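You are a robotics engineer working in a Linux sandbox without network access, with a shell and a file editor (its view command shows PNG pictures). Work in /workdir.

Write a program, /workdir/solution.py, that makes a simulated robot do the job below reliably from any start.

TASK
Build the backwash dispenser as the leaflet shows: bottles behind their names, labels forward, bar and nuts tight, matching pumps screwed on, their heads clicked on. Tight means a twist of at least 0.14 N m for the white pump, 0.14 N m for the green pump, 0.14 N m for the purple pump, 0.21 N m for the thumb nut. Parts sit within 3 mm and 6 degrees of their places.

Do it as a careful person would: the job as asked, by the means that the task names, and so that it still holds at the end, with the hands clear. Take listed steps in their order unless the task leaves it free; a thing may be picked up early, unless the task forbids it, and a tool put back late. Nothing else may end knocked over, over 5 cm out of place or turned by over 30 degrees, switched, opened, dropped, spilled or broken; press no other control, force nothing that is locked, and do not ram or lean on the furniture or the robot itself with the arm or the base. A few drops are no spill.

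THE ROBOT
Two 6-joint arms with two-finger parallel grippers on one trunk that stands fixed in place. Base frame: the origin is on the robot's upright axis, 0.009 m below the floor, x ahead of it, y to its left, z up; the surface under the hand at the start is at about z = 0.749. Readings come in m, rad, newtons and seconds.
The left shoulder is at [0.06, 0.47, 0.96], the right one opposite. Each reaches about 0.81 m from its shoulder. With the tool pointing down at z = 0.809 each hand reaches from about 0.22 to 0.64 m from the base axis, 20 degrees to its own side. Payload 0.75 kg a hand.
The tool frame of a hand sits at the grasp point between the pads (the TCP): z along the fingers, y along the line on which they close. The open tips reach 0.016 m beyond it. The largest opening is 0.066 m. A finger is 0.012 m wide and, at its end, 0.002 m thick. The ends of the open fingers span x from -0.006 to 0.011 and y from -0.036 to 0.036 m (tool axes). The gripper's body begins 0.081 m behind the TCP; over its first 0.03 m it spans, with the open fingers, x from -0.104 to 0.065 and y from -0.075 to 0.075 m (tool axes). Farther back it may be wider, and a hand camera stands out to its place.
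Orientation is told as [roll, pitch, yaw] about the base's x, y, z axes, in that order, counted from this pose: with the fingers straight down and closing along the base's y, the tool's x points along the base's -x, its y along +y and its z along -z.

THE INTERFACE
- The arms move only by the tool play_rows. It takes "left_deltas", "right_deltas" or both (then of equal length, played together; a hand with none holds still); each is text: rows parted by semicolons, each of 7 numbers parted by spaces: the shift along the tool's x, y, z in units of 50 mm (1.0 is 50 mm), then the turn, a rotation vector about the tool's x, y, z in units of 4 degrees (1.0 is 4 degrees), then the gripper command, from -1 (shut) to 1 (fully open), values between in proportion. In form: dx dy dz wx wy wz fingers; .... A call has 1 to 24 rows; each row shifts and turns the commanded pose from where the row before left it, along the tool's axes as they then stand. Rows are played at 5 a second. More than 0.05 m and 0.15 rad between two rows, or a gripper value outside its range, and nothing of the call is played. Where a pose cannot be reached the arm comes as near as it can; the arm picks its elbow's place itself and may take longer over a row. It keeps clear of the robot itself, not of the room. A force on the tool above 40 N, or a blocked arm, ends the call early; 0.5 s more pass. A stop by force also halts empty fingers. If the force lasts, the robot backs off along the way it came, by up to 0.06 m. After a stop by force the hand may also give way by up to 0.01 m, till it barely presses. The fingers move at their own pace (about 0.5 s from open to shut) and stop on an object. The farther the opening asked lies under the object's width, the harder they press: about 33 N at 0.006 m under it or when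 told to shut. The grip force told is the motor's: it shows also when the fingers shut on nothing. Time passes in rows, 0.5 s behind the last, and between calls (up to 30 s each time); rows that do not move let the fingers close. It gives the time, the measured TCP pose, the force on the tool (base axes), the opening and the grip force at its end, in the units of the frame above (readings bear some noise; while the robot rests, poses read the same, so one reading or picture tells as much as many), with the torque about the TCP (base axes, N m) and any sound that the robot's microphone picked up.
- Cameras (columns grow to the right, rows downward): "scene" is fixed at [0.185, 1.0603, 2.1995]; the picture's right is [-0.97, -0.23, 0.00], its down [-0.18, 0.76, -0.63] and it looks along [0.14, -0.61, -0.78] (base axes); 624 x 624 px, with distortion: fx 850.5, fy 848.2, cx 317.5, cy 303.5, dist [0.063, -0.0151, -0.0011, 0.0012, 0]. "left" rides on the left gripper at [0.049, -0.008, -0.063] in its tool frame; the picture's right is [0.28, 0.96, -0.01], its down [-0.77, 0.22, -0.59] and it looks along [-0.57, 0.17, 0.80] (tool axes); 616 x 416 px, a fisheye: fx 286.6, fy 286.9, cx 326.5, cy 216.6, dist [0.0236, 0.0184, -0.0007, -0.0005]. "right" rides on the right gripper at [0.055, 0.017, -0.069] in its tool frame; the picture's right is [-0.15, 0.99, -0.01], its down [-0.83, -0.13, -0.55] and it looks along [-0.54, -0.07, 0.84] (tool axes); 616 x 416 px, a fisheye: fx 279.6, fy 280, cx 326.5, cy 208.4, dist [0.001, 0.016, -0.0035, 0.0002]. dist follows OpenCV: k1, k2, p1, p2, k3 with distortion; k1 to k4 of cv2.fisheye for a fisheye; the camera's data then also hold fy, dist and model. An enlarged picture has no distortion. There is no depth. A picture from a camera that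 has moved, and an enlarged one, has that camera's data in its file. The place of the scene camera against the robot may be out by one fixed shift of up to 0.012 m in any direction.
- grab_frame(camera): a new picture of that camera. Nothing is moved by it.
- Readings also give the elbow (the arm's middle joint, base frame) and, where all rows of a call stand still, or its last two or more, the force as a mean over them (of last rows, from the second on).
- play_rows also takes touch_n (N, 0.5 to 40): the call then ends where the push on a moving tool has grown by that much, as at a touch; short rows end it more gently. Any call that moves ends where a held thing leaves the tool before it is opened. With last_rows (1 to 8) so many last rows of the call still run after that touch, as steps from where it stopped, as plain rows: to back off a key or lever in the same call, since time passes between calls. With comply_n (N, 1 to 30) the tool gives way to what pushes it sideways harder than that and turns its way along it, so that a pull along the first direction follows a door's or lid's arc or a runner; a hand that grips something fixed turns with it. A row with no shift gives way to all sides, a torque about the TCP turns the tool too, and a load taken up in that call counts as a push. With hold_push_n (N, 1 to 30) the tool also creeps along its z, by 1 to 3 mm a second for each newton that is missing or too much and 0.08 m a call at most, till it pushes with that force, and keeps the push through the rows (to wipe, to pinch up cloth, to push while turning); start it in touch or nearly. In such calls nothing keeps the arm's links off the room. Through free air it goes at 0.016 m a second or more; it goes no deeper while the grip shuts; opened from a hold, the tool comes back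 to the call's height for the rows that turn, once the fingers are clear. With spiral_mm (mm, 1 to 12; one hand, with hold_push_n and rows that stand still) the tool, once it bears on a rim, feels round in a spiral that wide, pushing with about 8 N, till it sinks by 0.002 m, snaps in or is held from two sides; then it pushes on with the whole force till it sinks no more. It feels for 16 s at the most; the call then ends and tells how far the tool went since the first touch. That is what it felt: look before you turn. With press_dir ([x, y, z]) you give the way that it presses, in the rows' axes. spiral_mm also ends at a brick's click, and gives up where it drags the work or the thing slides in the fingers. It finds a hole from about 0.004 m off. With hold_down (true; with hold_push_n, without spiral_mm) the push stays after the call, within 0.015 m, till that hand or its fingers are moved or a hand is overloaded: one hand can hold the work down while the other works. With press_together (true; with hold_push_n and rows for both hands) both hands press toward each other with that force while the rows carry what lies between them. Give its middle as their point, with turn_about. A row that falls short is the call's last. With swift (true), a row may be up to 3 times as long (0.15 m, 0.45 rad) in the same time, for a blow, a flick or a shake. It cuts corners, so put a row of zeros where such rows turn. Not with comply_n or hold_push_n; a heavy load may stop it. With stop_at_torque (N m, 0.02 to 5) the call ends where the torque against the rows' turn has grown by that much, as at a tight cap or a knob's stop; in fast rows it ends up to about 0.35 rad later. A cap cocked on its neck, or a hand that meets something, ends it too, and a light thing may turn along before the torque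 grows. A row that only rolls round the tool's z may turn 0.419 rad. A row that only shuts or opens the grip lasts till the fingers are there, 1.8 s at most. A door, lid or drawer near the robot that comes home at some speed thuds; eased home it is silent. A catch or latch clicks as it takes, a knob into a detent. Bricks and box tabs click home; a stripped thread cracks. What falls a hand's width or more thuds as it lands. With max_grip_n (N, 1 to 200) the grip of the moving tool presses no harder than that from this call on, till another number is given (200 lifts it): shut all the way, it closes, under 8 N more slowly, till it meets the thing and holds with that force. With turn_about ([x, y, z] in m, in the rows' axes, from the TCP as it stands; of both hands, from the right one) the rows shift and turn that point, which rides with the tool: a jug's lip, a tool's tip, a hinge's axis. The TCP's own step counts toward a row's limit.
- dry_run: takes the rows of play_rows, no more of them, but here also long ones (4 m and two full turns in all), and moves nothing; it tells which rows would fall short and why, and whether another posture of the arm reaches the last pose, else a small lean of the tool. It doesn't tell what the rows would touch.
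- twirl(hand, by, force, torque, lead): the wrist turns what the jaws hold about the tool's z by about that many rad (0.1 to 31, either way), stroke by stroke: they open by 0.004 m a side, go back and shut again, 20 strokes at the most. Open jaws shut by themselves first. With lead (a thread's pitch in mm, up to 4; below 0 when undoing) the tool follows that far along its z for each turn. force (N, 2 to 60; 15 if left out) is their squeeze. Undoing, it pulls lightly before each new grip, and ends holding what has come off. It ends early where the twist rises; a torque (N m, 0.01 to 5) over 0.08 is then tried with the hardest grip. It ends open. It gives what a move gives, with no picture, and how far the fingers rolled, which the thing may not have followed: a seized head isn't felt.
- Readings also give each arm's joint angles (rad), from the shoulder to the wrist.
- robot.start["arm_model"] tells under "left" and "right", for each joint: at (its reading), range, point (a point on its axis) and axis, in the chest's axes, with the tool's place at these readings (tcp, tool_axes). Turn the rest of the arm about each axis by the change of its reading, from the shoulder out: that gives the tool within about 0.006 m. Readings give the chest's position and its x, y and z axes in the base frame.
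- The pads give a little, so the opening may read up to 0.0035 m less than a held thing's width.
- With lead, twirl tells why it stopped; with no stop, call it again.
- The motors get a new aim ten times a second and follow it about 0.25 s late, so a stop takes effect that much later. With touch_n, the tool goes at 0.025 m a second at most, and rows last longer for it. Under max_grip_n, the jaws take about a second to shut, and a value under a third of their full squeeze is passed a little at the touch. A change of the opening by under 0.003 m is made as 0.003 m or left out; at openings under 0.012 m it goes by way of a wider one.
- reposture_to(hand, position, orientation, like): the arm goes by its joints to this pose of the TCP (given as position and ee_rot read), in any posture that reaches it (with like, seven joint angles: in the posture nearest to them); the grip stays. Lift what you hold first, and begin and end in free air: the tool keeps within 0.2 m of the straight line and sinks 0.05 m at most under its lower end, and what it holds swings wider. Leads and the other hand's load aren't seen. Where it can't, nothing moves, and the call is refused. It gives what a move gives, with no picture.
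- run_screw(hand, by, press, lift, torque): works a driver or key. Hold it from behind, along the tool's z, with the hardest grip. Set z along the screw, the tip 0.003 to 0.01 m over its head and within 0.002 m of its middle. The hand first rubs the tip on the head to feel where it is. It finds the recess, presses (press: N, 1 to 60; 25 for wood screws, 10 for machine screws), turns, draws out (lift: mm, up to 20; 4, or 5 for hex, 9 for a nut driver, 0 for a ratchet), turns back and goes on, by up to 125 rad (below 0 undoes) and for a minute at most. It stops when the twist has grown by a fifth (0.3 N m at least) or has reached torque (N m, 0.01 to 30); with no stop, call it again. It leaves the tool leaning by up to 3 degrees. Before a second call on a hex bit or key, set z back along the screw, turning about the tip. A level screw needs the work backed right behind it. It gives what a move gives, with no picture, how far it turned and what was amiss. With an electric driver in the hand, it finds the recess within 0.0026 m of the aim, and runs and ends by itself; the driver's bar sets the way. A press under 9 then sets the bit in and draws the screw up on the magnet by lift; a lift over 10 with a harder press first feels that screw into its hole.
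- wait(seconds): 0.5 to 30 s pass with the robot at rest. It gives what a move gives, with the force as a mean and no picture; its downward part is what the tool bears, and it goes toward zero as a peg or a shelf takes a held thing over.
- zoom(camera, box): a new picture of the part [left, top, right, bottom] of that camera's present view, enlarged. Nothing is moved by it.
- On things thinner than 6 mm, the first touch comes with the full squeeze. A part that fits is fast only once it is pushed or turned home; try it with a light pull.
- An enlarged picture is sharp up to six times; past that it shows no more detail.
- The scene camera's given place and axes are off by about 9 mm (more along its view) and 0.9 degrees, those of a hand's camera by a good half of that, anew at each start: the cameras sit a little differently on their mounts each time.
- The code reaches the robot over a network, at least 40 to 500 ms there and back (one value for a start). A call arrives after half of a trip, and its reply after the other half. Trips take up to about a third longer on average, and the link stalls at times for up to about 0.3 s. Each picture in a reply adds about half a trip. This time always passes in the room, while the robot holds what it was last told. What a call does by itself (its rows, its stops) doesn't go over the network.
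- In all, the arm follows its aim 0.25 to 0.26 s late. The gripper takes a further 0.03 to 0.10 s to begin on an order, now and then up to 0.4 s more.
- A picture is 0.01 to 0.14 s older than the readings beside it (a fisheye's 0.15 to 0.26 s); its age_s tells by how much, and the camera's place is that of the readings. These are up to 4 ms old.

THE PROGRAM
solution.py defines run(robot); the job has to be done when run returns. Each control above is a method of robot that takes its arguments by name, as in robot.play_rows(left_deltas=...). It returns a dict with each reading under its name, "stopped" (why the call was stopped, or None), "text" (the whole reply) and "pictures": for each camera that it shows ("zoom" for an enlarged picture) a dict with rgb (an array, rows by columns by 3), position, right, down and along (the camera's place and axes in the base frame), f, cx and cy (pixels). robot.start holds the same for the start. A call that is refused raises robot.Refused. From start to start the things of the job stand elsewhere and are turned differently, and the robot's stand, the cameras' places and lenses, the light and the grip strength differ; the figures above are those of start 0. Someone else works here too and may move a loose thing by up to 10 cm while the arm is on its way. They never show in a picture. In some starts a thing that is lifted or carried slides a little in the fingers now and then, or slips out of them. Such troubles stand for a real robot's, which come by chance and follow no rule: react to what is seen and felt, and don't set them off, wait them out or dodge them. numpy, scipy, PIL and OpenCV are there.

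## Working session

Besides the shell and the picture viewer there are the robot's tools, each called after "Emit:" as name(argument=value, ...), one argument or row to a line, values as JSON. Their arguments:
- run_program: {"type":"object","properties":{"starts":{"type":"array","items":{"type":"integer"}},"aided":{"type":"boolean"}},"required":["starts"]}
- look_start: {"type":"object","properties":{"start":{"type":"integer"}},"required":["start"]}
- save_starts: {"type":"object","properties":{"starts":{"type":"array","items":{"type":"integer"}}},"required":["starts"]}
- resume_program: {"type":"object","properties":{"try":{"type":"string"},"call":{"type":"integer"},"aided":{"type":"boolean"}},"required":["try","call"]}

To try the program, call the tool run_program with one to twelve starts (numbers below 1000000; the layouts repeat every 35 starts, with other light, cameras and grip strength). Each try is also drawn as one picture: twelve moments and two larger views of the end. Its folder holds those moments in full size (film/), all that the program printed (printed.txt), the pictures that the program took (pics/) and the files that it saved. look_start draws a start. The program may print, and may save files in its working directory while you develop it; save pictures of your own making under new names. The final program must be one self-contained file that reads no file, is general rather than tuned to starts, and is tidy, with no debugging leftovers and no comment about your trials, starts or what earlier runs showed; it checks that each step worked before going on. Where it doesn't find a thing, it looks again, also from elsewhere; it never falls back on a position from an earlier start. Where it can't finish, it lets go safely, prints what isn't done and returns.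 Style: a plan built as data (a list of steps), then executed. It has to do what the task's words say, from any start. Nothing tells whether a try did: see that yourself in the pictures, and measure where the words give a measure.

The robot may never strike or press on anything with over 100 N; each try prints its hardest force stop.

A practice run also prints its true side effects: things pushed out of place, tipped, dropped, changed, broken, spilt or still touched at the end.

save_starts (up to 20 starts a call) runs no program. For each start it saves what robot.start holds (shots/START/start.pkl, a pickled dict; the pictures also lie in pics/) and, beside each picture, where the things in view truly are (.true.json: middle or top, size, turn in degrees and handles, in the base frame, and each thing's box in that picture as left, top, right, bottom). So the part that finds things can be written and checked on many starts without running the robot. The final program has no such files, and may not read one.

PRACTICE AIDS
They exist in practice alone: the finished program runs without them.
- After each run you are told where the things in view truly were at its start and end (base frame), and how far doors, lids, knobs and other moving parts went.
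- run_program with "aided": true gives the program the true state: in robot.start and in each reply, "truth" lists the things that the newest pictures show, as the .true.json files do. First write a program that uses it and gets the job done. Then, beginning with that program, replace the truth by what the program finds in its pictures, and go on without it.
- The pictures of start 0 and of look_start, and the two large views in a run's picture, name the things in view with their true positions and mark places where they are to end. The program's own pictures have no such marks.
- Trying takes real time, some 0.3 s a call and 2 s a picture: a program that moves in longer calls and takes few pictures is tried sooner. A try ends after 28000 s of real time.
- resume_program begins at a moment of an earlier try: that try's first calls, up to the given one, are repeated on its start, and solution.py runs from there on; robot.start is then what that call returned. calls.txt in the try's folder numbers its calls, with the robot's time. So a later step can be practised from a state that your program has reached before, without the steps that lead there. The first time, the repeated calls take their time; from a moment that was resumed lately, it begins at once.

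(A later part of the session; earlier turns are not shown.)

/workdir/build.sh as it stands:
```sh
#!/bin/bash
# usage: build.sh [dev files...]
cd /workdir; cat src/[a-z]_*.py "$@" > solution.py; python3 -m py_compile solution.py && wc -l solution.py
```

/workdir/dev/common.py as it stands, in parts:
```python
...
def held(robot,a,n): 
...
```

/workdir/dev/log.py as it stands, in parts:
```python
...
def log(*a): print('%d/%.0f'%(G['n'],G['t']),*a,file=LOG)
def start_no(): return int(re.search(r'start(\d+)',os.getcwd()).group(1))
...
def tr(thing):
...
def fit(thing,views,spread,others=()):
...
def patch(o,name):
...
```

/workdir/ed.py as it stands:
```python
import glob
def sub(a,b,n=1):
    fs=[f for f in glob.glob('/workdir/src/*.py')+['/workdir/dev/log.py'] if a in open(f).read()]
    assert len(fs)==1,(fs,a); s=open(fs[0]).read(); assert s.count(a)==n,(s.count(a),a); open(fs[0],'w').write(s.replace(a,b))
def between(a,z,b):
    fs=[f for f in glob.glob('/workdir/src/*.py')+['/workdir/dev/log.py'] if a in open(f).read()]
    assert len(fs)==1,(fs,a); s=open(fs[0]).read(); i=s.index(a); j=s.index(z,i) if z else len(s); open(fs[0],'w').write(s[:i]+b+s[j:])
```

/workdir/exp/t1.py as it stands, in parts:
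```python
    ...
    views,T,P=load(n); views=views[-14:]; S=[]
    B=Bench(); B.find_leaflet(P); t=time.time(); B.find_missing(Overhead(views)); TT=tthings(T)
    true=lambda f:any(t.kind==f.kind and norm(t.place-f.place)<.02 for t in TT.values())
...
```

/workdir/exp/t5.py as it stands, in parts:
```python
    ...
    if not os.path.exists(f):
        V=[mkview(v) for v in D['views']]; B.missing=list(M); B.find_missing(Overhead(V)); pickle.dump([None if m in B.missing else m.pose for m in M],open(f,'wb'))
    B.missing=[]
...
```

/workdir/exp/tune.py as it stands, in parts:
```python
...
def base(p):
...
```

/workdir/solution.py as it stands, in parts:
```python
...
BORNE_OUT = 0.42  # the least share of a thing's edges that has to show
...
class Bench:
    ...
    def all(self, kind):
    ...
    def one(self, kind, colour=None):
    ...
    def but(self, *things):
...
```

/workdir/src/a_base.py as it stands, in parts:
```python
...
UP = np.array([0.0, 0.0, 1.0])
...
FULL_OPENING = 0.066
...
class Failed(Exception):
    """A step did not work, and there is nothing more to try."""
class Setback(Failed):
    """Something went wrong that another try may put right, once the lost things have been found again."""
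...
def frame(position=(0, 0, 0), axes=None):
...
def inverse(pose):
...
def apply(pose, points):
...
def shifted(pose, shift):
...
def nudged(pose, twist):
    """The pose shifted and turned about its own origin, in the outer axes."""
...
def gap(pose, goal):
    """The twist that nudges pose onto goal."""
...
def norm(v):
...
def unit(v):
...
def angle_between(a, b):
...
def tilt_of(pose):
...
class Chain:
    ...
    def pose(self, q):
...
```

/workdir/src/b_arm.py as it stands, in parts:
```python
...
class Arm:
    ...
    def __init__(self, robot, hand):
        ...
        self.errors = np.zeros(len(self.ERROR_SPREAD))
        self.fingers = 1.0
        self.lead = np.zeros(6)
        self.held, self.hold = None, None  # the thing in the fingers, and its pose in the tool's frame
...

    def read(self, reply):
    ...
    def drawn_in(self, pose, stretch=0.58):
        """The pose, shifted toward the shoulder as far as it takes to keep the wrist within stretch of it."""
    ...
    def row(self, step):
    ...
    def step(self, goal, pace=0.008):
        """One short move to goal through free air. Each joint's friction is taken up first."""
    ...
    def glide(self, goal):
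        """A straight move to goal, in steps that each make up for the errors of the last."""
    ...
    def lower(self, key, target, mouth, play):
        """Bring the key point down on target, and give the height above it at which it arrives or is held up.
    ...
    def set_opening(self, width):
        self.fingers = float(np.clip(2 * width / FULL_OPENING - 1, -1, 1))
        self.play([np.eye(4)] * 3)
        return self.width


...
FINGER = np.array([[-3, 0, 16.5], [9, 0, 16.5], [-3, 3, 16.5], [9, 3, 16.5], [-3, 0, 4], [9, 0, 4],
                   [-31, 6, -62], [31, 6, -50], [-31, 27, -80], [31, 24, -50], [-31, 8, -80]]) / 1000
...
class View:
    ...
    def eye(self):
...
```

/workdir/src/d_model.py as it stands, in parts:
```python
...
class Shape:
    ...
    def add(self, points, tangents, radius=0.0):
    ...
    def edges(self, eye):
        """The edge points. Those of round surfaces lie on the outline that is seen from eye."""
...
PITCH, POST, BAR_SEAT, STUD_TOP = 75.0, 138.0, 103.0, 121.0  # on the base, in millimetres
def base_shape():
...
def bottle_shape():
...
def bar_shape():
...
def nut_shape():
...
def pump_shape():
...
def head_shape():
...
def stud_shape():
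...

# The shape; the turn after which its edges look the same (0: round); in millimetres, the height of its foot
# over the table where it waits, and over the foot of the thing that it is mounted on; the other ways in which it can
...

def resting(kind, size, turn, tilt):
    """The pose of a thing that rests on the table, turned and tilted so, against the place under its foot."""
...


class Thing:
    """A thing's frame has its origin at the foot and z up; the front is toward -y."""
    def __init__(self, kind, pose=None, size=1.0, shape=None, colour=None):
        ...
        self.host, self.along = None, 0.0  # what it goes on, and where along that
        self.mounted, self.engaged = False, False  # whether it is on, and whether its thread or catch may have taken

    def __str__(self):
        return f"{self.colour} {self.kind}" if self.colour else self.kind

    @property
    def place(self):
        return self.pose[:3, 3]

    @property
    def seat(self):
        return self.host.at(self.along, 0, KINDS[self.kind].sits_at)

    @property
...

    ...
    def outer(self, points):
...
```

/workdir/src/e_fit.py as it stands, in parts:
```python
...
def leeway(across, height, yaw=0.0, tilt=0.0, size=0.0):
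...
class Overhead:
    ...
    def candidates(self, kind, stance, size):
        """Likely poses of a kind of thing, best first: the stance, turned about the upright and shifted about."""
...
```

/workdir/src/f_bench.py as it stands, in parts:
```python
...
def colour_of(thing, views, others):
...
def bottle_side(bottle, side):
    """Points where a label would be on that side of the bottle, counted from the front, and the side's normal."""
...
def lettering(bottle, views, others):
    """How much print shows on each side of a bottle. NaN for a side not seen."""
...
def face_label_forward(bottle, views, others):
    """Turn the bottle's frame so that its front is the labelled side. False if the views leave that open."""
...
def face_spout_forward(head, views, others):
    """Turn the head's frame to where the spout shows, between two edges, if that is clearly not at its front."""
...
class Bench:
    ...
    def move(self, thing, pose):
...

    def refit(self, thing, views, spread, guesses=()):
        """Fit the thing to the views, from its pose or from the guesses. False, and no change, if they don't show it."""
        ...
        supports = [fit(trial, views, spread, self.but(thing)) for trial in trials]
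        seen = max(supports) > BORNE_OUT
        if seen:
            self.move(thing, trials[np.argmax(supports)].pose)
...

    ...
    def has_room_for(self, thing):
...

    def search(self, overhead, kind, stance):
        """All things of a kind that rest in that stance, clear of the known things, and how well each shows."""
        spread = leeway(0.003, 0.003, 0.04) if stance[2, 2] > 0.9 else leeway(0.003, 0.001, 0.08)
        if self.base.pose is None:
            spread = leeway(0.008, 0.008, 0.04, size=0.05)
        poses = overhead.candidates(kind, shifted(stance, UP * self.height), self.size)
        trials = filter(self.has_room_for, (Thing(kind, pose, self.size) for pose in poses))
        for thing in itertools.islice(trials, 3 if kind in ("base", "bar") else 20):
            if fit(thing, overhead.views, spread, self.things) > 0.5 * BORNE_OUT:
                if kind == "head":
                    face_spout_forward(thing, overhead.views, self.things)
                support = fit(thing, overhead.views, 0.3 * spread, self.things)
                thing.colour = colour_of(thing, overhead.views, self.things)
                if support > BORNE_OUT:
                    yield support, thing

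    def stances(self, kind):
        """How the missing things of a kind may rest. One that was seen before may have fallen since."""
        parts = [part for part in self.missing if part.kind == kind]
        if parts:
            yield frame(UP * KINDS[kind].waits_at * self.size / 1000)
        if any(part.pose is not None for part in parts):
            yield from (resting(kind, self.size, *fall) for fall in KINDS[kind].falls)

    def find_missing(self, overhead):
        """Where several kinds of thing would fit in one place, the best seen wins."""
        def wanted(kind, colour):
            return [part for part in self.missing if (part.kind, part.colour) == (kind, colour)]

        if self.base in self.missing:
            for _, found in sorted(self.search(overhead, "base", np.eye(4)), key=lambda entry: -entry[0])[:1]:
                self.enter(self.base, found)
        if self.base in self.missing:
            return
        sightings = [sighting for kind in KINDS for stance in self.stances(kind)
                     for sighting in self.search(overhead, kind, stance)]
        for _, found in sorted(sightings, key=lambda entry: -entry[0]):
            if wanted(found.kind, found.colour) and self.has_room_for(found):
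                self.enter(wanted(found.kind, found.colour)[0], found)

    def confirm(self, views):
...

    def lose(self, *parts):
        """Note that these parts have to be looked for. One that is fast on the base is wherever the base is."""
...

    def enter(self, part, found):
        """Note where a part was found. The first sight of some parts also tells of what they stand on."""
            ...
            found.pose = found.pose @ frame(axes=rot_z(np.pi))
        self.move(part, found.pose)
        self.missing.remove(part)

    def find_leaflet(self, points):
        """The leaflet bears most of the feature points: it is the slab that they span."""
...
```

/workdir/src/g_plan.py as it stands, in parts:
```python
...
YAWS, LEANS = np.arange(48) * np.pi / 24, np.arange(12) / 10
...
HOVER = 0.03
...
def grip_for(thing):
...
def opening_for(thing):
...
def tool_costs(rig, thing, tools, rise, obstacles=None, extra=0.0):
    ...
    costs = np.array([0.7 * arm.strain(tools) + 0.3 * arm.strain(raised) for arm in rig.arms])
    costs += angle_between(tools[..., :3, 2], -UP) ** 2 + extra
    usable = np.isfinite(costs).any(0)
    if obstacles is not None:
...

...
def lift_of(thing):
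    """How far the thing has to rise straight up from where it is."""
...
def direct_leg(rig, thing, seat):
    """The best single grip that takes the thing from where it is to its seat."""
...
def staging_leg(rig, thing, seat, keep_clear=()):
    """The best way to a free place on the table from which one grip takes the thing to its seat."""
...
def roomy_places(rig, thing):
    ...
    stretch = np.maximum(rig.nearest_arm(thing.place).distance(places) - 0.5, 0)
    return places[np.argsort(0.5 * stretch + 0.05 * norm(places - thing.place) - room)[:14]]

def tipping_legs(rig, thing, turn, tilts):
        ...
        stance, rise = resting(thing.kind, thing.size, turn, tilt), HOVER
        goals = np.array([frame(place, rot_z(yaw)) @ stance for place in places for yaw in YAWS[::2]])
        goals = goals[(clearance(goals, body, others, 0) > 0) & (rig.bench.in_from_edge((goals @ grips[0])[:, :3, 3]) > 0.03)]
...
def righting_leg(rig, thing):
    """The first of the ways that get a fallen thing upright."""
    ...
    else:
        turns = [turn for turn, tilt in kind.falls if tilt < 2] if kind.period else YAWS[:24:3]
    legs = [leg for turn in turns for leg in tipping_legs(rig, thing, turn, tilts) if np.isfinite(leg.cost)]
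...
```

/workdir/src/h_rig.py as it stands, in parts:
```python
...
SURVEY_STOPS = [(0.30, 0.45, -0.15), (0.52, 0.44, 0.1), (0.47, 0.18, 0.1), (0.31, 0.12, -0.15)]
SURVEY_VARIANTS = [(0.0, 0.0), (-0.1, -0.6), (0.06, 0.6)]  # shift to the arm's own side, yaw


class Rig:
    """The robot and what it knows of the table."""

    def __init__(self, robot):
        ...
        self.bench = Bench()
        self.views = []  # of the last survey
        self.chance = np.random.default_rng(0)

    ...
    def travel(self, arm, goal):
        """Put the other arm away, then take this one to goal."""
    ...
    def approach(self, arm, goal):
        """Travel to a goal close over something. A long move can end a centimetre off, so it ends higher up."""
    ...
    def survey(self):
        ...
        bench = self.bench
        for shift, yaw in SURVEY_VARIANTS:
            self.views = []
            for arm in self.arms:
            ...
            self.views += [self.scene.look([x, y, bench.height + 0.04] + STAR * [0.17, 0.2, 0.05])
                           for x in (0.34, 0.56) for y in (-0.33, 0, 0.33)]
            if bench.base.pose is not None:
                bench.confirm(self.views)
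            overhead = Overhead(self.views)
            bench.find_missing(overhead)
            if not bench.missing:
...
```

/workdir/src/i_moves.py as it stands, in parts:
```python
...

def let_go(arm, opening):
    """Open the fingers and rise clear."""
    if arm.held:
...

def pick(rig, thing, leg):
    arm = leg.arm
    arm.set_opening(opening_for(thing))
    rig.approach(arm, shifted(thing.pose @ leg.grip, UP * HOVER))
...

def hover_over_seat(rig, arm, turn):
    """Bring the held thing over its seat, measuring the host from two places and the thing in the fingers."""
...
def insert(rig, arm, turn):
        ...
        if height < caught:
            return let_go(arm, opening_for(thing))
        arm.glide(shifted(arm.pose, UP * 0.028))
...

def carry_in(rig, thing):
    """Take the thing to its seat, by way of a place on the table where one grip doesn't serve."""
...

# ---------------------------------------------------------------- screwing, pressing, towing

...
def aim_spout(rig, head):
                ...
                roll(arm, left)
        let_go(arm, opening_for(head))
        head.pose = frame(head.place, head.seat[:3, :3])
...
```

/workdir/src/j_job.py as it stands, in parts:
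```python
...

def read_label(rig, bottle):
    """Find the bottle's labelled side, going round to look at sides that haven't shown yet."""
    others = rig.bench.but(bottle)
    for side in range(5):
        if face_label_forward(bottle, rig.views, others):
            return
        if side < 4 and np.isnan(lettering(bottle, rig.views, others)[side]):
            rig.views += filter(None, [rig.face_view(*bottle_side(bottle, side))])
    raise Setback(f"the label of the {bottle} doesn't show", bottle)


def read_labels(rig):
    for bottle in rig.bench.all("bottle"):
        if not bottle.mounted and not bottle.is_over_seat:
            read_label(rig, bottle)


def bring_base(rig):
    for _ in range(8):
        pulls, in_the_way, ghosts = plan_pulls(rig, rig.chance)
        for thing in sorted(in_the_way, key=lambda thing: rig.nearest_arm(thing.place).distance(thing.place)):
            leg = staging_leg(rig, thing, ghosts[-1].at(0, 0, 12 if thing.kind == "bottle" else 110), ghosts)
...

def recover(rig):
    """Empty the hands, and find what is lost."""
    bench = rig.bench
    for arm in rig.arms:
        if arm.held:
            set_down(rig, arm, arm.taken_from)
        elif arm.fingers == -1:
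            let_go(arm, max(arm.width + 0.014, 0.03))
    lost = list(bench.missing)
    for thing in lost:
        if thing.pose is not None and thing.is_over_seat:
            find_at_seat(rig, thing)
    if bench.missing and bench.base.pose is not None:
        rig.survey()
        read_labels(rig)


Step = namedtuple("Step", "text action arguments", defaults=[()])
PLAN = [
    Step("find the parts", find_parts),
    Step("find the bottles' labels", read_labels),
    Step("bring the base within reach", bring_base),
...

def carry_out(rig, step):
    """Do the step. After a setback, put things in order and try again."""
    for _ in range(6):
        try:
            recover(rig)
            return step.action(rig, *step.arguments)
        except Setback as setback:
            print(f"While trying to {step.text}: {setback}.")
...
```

```bash
cd /workdir && cat > /tmp/e.py <<'E'
from ed import *
sub('''    costs += angle_between(tools[..., :3, 2], -UP) ** 2 + extra
''','''    lean = angle_between(tools[..., :3, 2], -UP)
    costs += np.where(lean < LEANS[-1] + 0.03, lean ** 2, np.inf) + extra
''')
sub("- room)[:14]]","- room)[:9]]")
sub("for place in places for yaw in YAWS[::2]])","for place in places for yaw in YAWS[::3]])")
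sub("if kind.period else YAWS[:24:3]","if kind.period else YAWS[:24:6]")
# kinds: how well they show
between('''# The shape; the turn after''','''def resting''','''# The shape; the turn after which its edges look the same (0: round); the share of them that a survey bears out;
# in millimetres, the height of its foot over the table where it waits, and over the foot of the thing that it is
# mounted on; the other ways in which it can come to rest, each as a turn about its own axis and a tilt.
Kind = namedtuple("Kind", "shape period shows waits_at sits_at falls")
KINDS = {
    "base": Kind(base_shape(), np.pi, 0.5, 0, None, []),
    "stud": Kind(stud_shape(), 0, None, None, 109, []),
    "bottle": Kind(bottle_shape(), np.pi / 2, 0.5, 0, 12, [(0, np.pi / 2)]),
    "bar": Kind(bar_shape(), np.pi, 0.62, 12, BAR_SEAT, [(0, 0)]),
    "pump": Kind(pump_shape(), 0, 0.48, 100, 105, [(0, np.pi / 2)]),
    "head": Kind(head_shape(), 2 * np.pi, 0.57, 0, 25.3, [(0.3, 1.48), (np.pi - 0.3, 1.48), (0, np.pi)]),
    "nut": Kind(nut_shape(), 0, 0.61, 0, 0, [(0, np.pi / 2), (0, np.pi)]),
}


''')
sub('''        self.mounted, self.engaged = False, False  # whether it is on, and whether its thread or catch may have taken
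''','''        self.mounted, self.engaged = False, False  # whether it is on, and whether its thread or catch may have taken
        self.label_found = False
''')
sub('''    @property
    def has_fallen(self):''','''    @property
    def bottom(self):
        return self.outer(self.shape.edges(10 * unit(np.cross(self.pose[2, :3], UP) + 1e-6)))[:, 2].min()

    @property
    def has_fallen(self):''')
sub('''    def refit(self, thing, views, spread, guesses=()):''','''    def refit(self, thing, views, spread, guesses=(), least=BORNE_OUT):''')
sub('''        seen = max(supports) > BORNE_OUT
''','''        seen = max(supports) > least
''')
between('''    def search(self, overhead, kind, stance):''','''    def lose(self''','''    def search(self, overhead, kind, stance):
        """What may be things of a kind that rest in that stance, clear of the known things, and how well each shows."""
        spread = leeway(0.003, 0.003, 0.04) if tilt_of(stance) < 0.1 else leeway(0.003, 0.001, 0.08, 0.02)
        if self.base.pose is None:
            spread = leeway(0.008, 0.008, 0.04, size=0.05)
        poses = overhead.candidates(kind, shifted(stance, UP * self.height), self.size)
        trials = filter(self.has_room_for, (Thing(kind, pose, self.size) for pose in poses))
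        for thing in itertools.islice(trials, 3 if kind in ("base", "bar") else 20):
            if fit(thing, overhead.views, spread, self.things) > 0.5 * BORNE_OUT:
                if kind == "head":
                    face_spout_forward(thing, overhead.views, self.things)
                support = fit(thing, overhead.views, 0.3 * spread, self.things)
                thing.colour = colour_of(thing, overhead.views, self.things)
                yield support, thing

    def stances(self, kind):
        """How the missing things of a kind may rest. One that was seen before may have fallen since."""
        parts = [part for part in self.missing if part.kind == kind]
        if parts:
            yield frame(UP * KINDS[kind].waits_at * self.size / 1000)
        if any(part.pose is not None for part in parts):
            yield from (resting(kind, self.size, *fall) for fall in KINDS[kind].falls)

    def find_missing(self, overhead, strictness):
        """The base comes first. Where several kinds of thing would fit in one place, the best seen wins."""
        for kinds in (["base"], KINDS):
            sightings = [sighting for kind in kinds for stance in self.stances(kind)
                         for sighting in self.search(overhead, kind, stance)]
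            for support, found in sorted(sightings, key=lambda sighting: -sighting[0]):
                wanted = [part for part in self.missing if (part.kind, part.colour) == (found.kind, found.colour)]
                if wanted and support > strictness * KINDS[found.kind].shows and self.has_room_for(found):
                    self.enter(wanted[0], found)
            if self.base in self.missing:
                return

    def confirm(self, views, strictness):
        """See which loose parts are still about where they were last seen."""
        for part in self.parts:
            if part.pose is not None and not part.mounted and not part.is_over_seat:
                least = strictness * KINDS[part.kind].shows if part in self.missing else BORNE_OUT
                spread = leeway(0.008, 0.001, 0.05) if part is self.base else leeway(0.002, 0.001, 0.02)
                self.missing = [other for other in self.missing if other is not part]
                if not self.refit(part, views, spread, least=least):
                    self.lose(part)

''')
sub('''        self.move(part, found.pose)
        self.missing.remove(part)
''','''        self.move(part, found.pose)
        self.missing.remove(part)
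        part.label_found = False
''')
between('''SURVEY_VARIANTS =''','''

class Rig''','''# shift of the hand to its own side, its yaw, how far to the sides the scene camera looks
SURVEY_VARIANTS = [(0.0, 0.0, 0.33), (-0.1, -0.6, 0.38), (0.06, 0.6, 0.43)]
''')
sub('''        self.views = []  # of the last survey
''','''        self.views = []  # of the last survey, for as long as nothing has been put elsewhere
        self.variants = itertools.cycle(SURVEY_VARIANTS)
''')
sub('''        for shift, yaw in SURVEY_VARIANTS:
''','''        for strictness, (shift, yaw, sweep) in zip((1.0, 0.95, 0.9, 0.8), self.variants):
''')
sub("for y in (-0.33, 0, 0.33)]","for y in (-sweep, 0, sweep)]")
sub("bench.confirm(self.views)","bench.confirm(self.views, strictness)")
sub("bench.find_missing(overhead)","bench.find_missing(overhead, strictness)")
# opening memory
sub('''        self.fingers = 1.0
''','''        self.fingers, self.last_opening = 1.0, FULL_OPENING
''')
sub('''        self.fingers = float(np.clip(2 * width / FULL_OPENING - 1, -1, 1))
''','''        self.fingers = float(np.clip(2 * width / FULL_OPENING - 1, -1, 1))
        self.last_opening = width or self.last_opening
''')
between('''def let_go(arm, opening):''','''def hover_over_seat''','''def let_go(arm):
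    """Open the fingers as wide as they were before, and rise clear."""
    if arm.held:
        arm.held.pose, arm.held = arm.pose @ arm.hold, None
    arm.set_opening(arm.last_opening)
    arm.glide(shifted(arm.pose, UP * (HOVER + 0.005)))


def grasp(arm, thing):
    if abs(arm.set_opening(0) - grip_for(thing).width * thing.size / 1000) > 0.004:
        let_go(arm)
        raise Setback(f"the fingers missed the {thing}", thing)


def off_table(bench, thing, grip):
    """The tool's pose for a grip on the thing, raised as far as it takes to keep the finger tips off the table."""
    tool, table = thing.pose @ grip, thing.bottom if thing.bottom < bench.height + 0.005 else bench.height
    return shifted(tool, UP * max(table - apply(tool, FINGER[:2])[:, 2].min(), 0))


def pick(rig, thing, leg):
    arm = leg.arm
    arm.set_opening(opening_for(thing))
    rig.approach(arm, shifted(thing.pose @ leg.grip, UP * HOVER))
    if not rig.spot(arm, thing, leeway(0.003, 0.001, 0.03)):
        raise Setback(f"the {thing} is not where it was", thing)
    if reach_down(arm, off_table(rig.bench, thing, leg.grip)) > 0.004:
        let_go(arm)
        raise Setback(f"the fingers don't get round the {thing}", thing)
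    grasp(arm, thing)
    arm.held, arm.hold, arm.taken_from, thing.mounted = thing, inverse(arm.pose) @ thing.pose, thing.pose, False
    arm.hold[1, 3] -= apply(arm.hold, leg.grip[2, 3] * UP)[1]  # the fingers centre it
    rig.views = []
    arm.glide(shifted(arm.pose, UP * lift_of(thing)))
    rig.check_hold(arm)


def set_down(rig, arm, goal):
    """Put the held thing down at goal."""
    thing = arm.held
    thing.pose = arm.pose @ arm.hold
    if thing.is_over_seat:
        arm.glide(shifted(arm.pose, UP * lift_of(thing)))
    thing.pose = goal
    rig.travel(arm, arm.drawn_in(shifted(goal @ inverse(arm.hold), UP * (lift_of(thing) + 0.005))))
    rig.see_hold(arm)
    thing.pose, key = goal, arm.hold[:3, 3]
    tool = off_table(rig.bench, thing, inverse(arm.hold))
    arm.glide(shifted(tool, UP * 0.022))
    if arm.lower(key, apply(tool, key) - 0.001 * UP, 0.0, 0.003) > 0.009 and goal is not arm.taken_from:
        arm.glide(shifted(arm.pose, UP * HOVER))
        raise Setback(f"something is in the way of the {thing}", rig.bench.base)
    let_go(arm)
    thing.pose = nudged(goal, gap(goal, thing.pose) * [1, 1, 0, 0, 0, 1])
    if not rig.spot(arm, thing, leeway(0.003, 0.001, 0.04)):
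        raise Setback(f"the {thing} didn't stay where it was put", thing)


''')
sub("return let_go(arm, opening_for(thing))","return let_go(arm)")
sub("    let_go(arm, opening)\n","    let_go(arm)\n")
sub("let_go(arm, opening_for(head))","let_go(arm)")
sub("let_go(arm, max(arm.width + 0.014, 0.03))","let_go(arm)",2)
between('''def carry_in(rig, thing):''','''# ---------------------------------------------------------------- screwing''','''def carry(rig, thing, leg):
    """Take the thing to the leg's goal, which is its seat or a place on the table."""
    turn = inverse(thing.seat) @ leg.goal
    pick(rig, thing, leg)
    if norm(turn[:3, 3]) < 0.001:
        insert(rig, leg.arm, turn)
        check_caught(rig, leg.arm, thing)
    else:
        set_down(rig, leg.arm, leg.goal)


def stand_up(rig, thing):
    for _ in range(5):
        carry(rig, thing, righting_leg(rig, thing))
        if not thing.has_fallen:
            return
    raise Failed(f"the {thing} won't stand up")


def carry_in(rig, thing):
    """Take the thing to its seat, by way of a place on the table where one grip doesn't serve."""
    for _ in range(4):
        if thing.mounted:
            return
        leg = direct_leg(rig, thing, thing.seat)
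        if leg.cost > 2 and thing.kind != "pump":
            detour = staging_leg(rig, thing, thing.seat)
            leg = detour if detour.cost + 1.5 < leg.cost else leg
        if np.isfinite(leg.cost):
            carry(rig, thing, leg)
    raise Failed(f"no grip takes the {thing} to its seat")


''')
between('''def read_label(rig, bottle):''','''def bring_base''','''def read_label(rig, bottle):
    """Find the bottle's labelled side, going round to look at sides that haven't shown yet."""
    if not rig.views:
        rig.survey()
    others = rig.bench.but(bottle)
    for side in range(5):
        bottle.label_found = face_label_forward(bottle, rig.views, others)
        if bottle.label_found:
            return
        if side < 4 and np.isnan(lettering(bottle, rig.views, others)[side]):
            rig.views += filter(None, [rig.face_view(*bottle_side(bottle, side))])
    raise Setback(f"the label of the {bottle} doesn't show", bottle)


def read_labels(rig):
    for bottle in rig.bench.all("bottle"):
        if not bottle.label_found and not bottle.is_over_seat:
            read_label(rig, bottle)


''')
sub('''            pick(rig, thing, leg)
            set_down(rig, leg.arm, leg.goal)
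        if not pulls''','''            carry(rig, thing, leg)
        if not pulls''')
between('''def recover(rig):''','''Step = namedtuple''','''def recover(rig):
    """Empty the hands, find what is lost, and stand up what has fallen."""
    bench = rig.bench
    for arm in rig.arms:
        if arm.held:
            set_down(rig, arm, arm.taken_from)
        elif arm.fingers == -1:
            let_go(arm)
    if any(part.pose is None for part in bench.parts):
        return
    for thing in [thing for thing in bench.missing if thing.is_over_seat]:
        find_at_seat(rig, thing)
    if bench.missing:
        rig.survey()
    for thing in bench.parts:
        if thing.has_fallen:
            stand_up(rig, thing)
    read_labels(rig)


''')
sub('''def carry_out(rig, step):
    """Do the step. After a setback, put things in order and try again."""
    for _ in range(6):
        try:
            recover(rig)
''','''def carry_out(rig, step):
    """Do the step. After a setback, put things in order and try again."""
    for attempt in range(8):
        try:
            if attempt:
                recover(rig)
''')
E
PYTHONPATH=. python3 /tmp/e.py; sed -i 's/find_missing(Overhead(V))/find_missing(Overhead(V),1)/; s/find_missing(Overhead(views))/find_missing(Overhead(views),1)/' exp/t[125].py; ./build.sh dev/log.py; ls cache/ck | tr '\n' ' ' | cut -c1-100; for s in 52 58 62 65; do grep STEP runs/038_start$s/log.txt | awk '{printf "%s:%s ", $3, $1}'; echo; done
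```

```text
2494 solution.py
35_9999.0.pkl 36_160.1.pkl 36_391.5.pkl 36_428.1.pkl 36_560.7.pkl 36_638.3.pkl 36_9999.0.pkl 37_9999
0:0/0 1:61/113 2:61/113 3:301/464 4:310/490 5:412/630 6:480/720 6:512/778 7:566/842 8:633/926 9:751/1144 10:890/1392 11:981/1529 12:1077/1663 13:1172/1806 14:1248/1906 15:1327/2007 
0:0/0 1:61/106 2:61/106 3:204/310 4:209/324 5:267/391 6:330/465 7:389/538 8:447/606 9:583/834 10:715/1039 11:813/1173 12:915/1310 13:1007/1428 14:1084/1519 15:1162/1608 
0:0/0 1:61/112 2:61/112 3:348/500 4:352/511 5:414/593 6:475/670 7:584/822 8:643/901 9:778/1151 10:900/1368 11:1000/1522 12:1105/1680 13:1204/1827 14:1326/1995 14:1356/2050 15:1453/2172 
0:0/0 1:61/103 2:61/103 3:380/549 4:386/566 5:447/650 6:544/778 7:610/866 7:639/915 8:737/1039 9:867/1268 10:998/1517 11:1106/1687 12:1205/1838 13:1304/1984 14:1387/2095 15:1467/2199 
```

```bash
cd /workdir && cat > dev/slip.py <<'E'

RNG=np.random.default_rng(start_no()); DROPPED=set(); G.setdefault('p',1.0)
@patch(None,'pick')
def _(old,rig,thing,leg):
    G['fuse']=None
    if id(thing) not in DROPPED and not thing.has_fallen and RNG.random()<G['p']:
        G['fuse']=lift_of(thing)+RNG.uniform(0,1)*(norm(thing.place-leg.goal[:3,3])+.25)
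    DROPPED.add(id(thing)); return old(rig,thing,leg)
@patch(Arm,'play')
def _(old,self,steps,**k):
    if self.held and G.get('fuse') is not None:
        for i,s in enumerate(steps[:16]):
            G['fuse']-=norm(s[:3,3])
            if G['fuse']<0:
                rows=[self.row(s) for s in steps[:i]]; self.fingers=min(1,2*(self.width+.02)/.066-1); rows+=[self.row(s) for s in (steps[i:i+3]+[np.eye(4)]*5)[:5]]; self.fingers=-1
                self.read(self.robot.play_rows(**{self.hand+'_deltas':';'.join(rows)})); G['fuse']=None; log('DROP',self.held,self.pose[:3,3]*1e3); self.lead*=0
                self.read(self.robot.play_rows(**{self.hand+'_deltas':';'.join([self.row(np.eye(4))]*5)}))
                return old(self,[np.eye(4)]*3) and False
    return old(self,steps,**k)
@patch(None,'carry_out')
def _(old,rig,step):
    try: return old(rig,step)
    except (Failed,StopIteration,IndexError) as e:
        B=rig.bench; gone=[p for p in B.parts if p in B.missing or p.has_fallen]; log('GIVEUP',step.text,e,*gone)
        rig.arms[0].robot.grab_frame(camera='scene')
        for p in gone: log('GIVEUP truth',tr(p))
        for a in rig.arms: withdraw(rig,a)
        if not gone or any(p.kind in('bottle','bar','base') for p in gone): raise Failed(str(e))
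        for p in gone:
            p.pose=frame([2,2,0]); p.mounted=True; p.skip=True
            if p.kind=='pump': B.one('head',p.colour).skip=True
        B.missing=[]
for _n in ('carry_in','screw_down','press_home','aim_spout'):
    @patch(None,_n)
    def _(old,rig,thing,*a):
        if not getattr(thing,'skip',0): return old(rig,thing,*a)
E
echo "G['stop']=7" > /tmp/s.py; ./build.sh dev/log.py dev/slip.py /tmp/s.py
```

```text
2531 solution.py
```

Emit:
resume_program(
  try="038_start58",
  call=209,
  aided=true,
)

```text
start 58: the program ran to its end; ended at 853 s after 380 calls; force stops 0; side effects: none; picture: runs/041_start58/film.png
truly, at the start (base frame, m): dispenser base middle [0.438, -0.034, 0.792], turned 9.0 degrees; white shampoo bottle middle [0.493, 0.347, 0.791], turned -94.0 degrees; green conditioner bottle middle [0.427, 0.078, 0.791], turned -178.0 degrees; purple toner bottle middle [0.586, 0.307, 0.791], turned -137.0 degrees; locking bar middle [0.353, 0.289, 0.75], turned -104.0 degrees; white pump middle [0.452, -0.284, 0.806], turned -18.0 degrees; white pump head middle [0.375, -0.164, 0.745], turned -79.0 degrees; green pump middle [0.459, -0.4, 0.806], turned -160.0 degrees; green pump head middle [0.353, -0.253, 0.745], turned -92.0 degrees; purple pump middle [0.456, -0.342, 0.806], turned 96.0 degrees; purple pump head middle [0.27, -0.325, 0.745], turned -79.0 degrees; thumb nut middle [0.322, -0.191, 0.742], turned -89.0 degrees; thumb nut middle [0.226, -0.225, 0.742], turned -57.0 degrees; pump stand middle [0.456, -0.342, 0.782], turned -86.0 degrees; bar rest middle [0.357, 0.291, 0.741], turned -93.0 degrees
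truly, at the end (base frame, m): dispenser base middle [0.331, -0.02, 0.792], turned -52.0 degrees; white shampoo bottle middle [0.288, 0.036, 0.802], turned -51.0 degrees; green conditioner bottle middle [0.332, -0.02, 0.802], turned -52.0 degrees; purple toner bottle middle [0.375, -0.075, 0.802], turned -52.0 degrees; locking bar middle [0.353, 0.289, 0.75], turned -104.0 degrees; white pump middle [0.452, -0.284, 0.806], turned -18.0 degrees; white pump head middle [0.291, -0.158, 0.745], turned 0.0 degrees; green pump middle [0.459, -0.4, 0.806], turned -160.0 degrees; green pump head middle [0.353, -0.253, 0.745], turned -92.0 degrees; purple pump middle [0.456, -0.342, 0.806], turned 96.0 degrees; purple pump head middle [0.27, -0.325, 0.745], turned -79.0 degrees; thumb nut middle [0.322, -0.191, 0.742], turned -89.0 degrees; thumb nut middle [0.226, -0.225, 0.742], turned -57.0 degrees
While trying to stand the white bottle behind its name: the white bottle slipped out of the fingers.
While trying to stand the green bottle behind its name: the green bottle slipped out of the fingers.
While trying to stand the purple bottle behind its name: the purple bottle slipped out of the fingers.
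```

```bash
cd /workdir && W=150 N=70 ./lg 041 58 0 2000 'DROP|found|pick|grasp|EXC|!!|STEP|NO|look_for'
```

```text
213 STEP 4 stand the white bottle behind its name cpu1
213 pick white bottle left lean 0.1 cost 0.1 r 0.46->0.50 to [293. 32.5 745.7] y-51.7 t0.0
232 grasp w20.5 g33 [498.4 341.5 842.3] T[493 347 791] y-94 t0
252 DROP white bottle [294.8 29.1 884.1]
254 EXC Setback the white bottle slipped out of the fingers
262 look_for
286 STEP 4 stand the white bottle behind its name cpu3
286 STEP 5 stand the green bottle behind its name cpu3
286 pick green bottle left lean 0.4 cost 1.3 r 0.54->0.56 to [336.2 -21.8 746.4] y-51.6 t0.0
305 grasp w20.8 g32 [431.1 74.8 843.] T[427 77 791] y-178 t0
309 DROP green bottle [423.5 82.1 1013.9]
311 EXC Setback the green bottle slipped out of the fingers
314 look_for
340 fit#28 green bottle 0.08 NO [-1.2 5.7 -1.4 0. -0. -10.9] [431. 79.2 757.8] y-177.3 t0.5 T[407 4 769] y145 t80
340 found green bottle [443.1 45.9 759.8] y-123.7 t80.2 s0.937
340 pick green bottle right lean 0.5 cost 2.8 r 0.64->0.70 to [440. 120. 735.8] y90.3 t0.0
359 grasp w47.7 g33 [413. 2. 773.1] T[408 3 769] y145 t80
377 look_for
408 STEP 5 stand the green bottle behind its name cpu13
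408 pick green bottle left lean 0.3 cost 0.4 r 0.52->0.56 to [336.4 -22.6 745.8] y-51.6 t0.0
426 grasp w20.5 g33 [441.2 119.9 843.9] T[436 122 791] y0 t0
471 STEP 6 stand the purple bottle behind its name cpu13
471 pick purple bottle left lean 0.7 cost 2.8 r 0.56->0.63 to [378.9 -77.3 745.5] y-51.6 t0.0
491 grasp w20.8 g33 [589.2 305.4 842.7] T[585 307 791] y-138 t0
495 DROP purple bottle [577.3 305.7 1014.1]
497 EXC Setback the purple bottle slipped out of the fingers
500 look_for
524 fit#67 purple bottle 0.13 NO [1.7 -4.4 -1.9 -0. -0. 27.9] [592.4 298. 765.8] y-136.6 t0.4 T[587 298 791] y-142 t0
524 found purple bottle [591.7 295.5 735.3] y37.7 t0.0 s0.937
524 STEP 6 stand the purple bottle behind its name cpu21
524 pick purple bottle left lean 0.7 cost 3.0 r 0.56->0.63 to [379.9 -77. 746.3] y-51.6 t0.0
542 grasp w20.8 g33 [590.3 295.7 841.7] T[585 298 791] y-142 t0
```

```bash
cd /workdir && echo "G['p']=.5" > /tmp/s.py; ./build.sh dev/log.py dev/slip.py /tmp/s.py
```

```text
2531 solution.py
```

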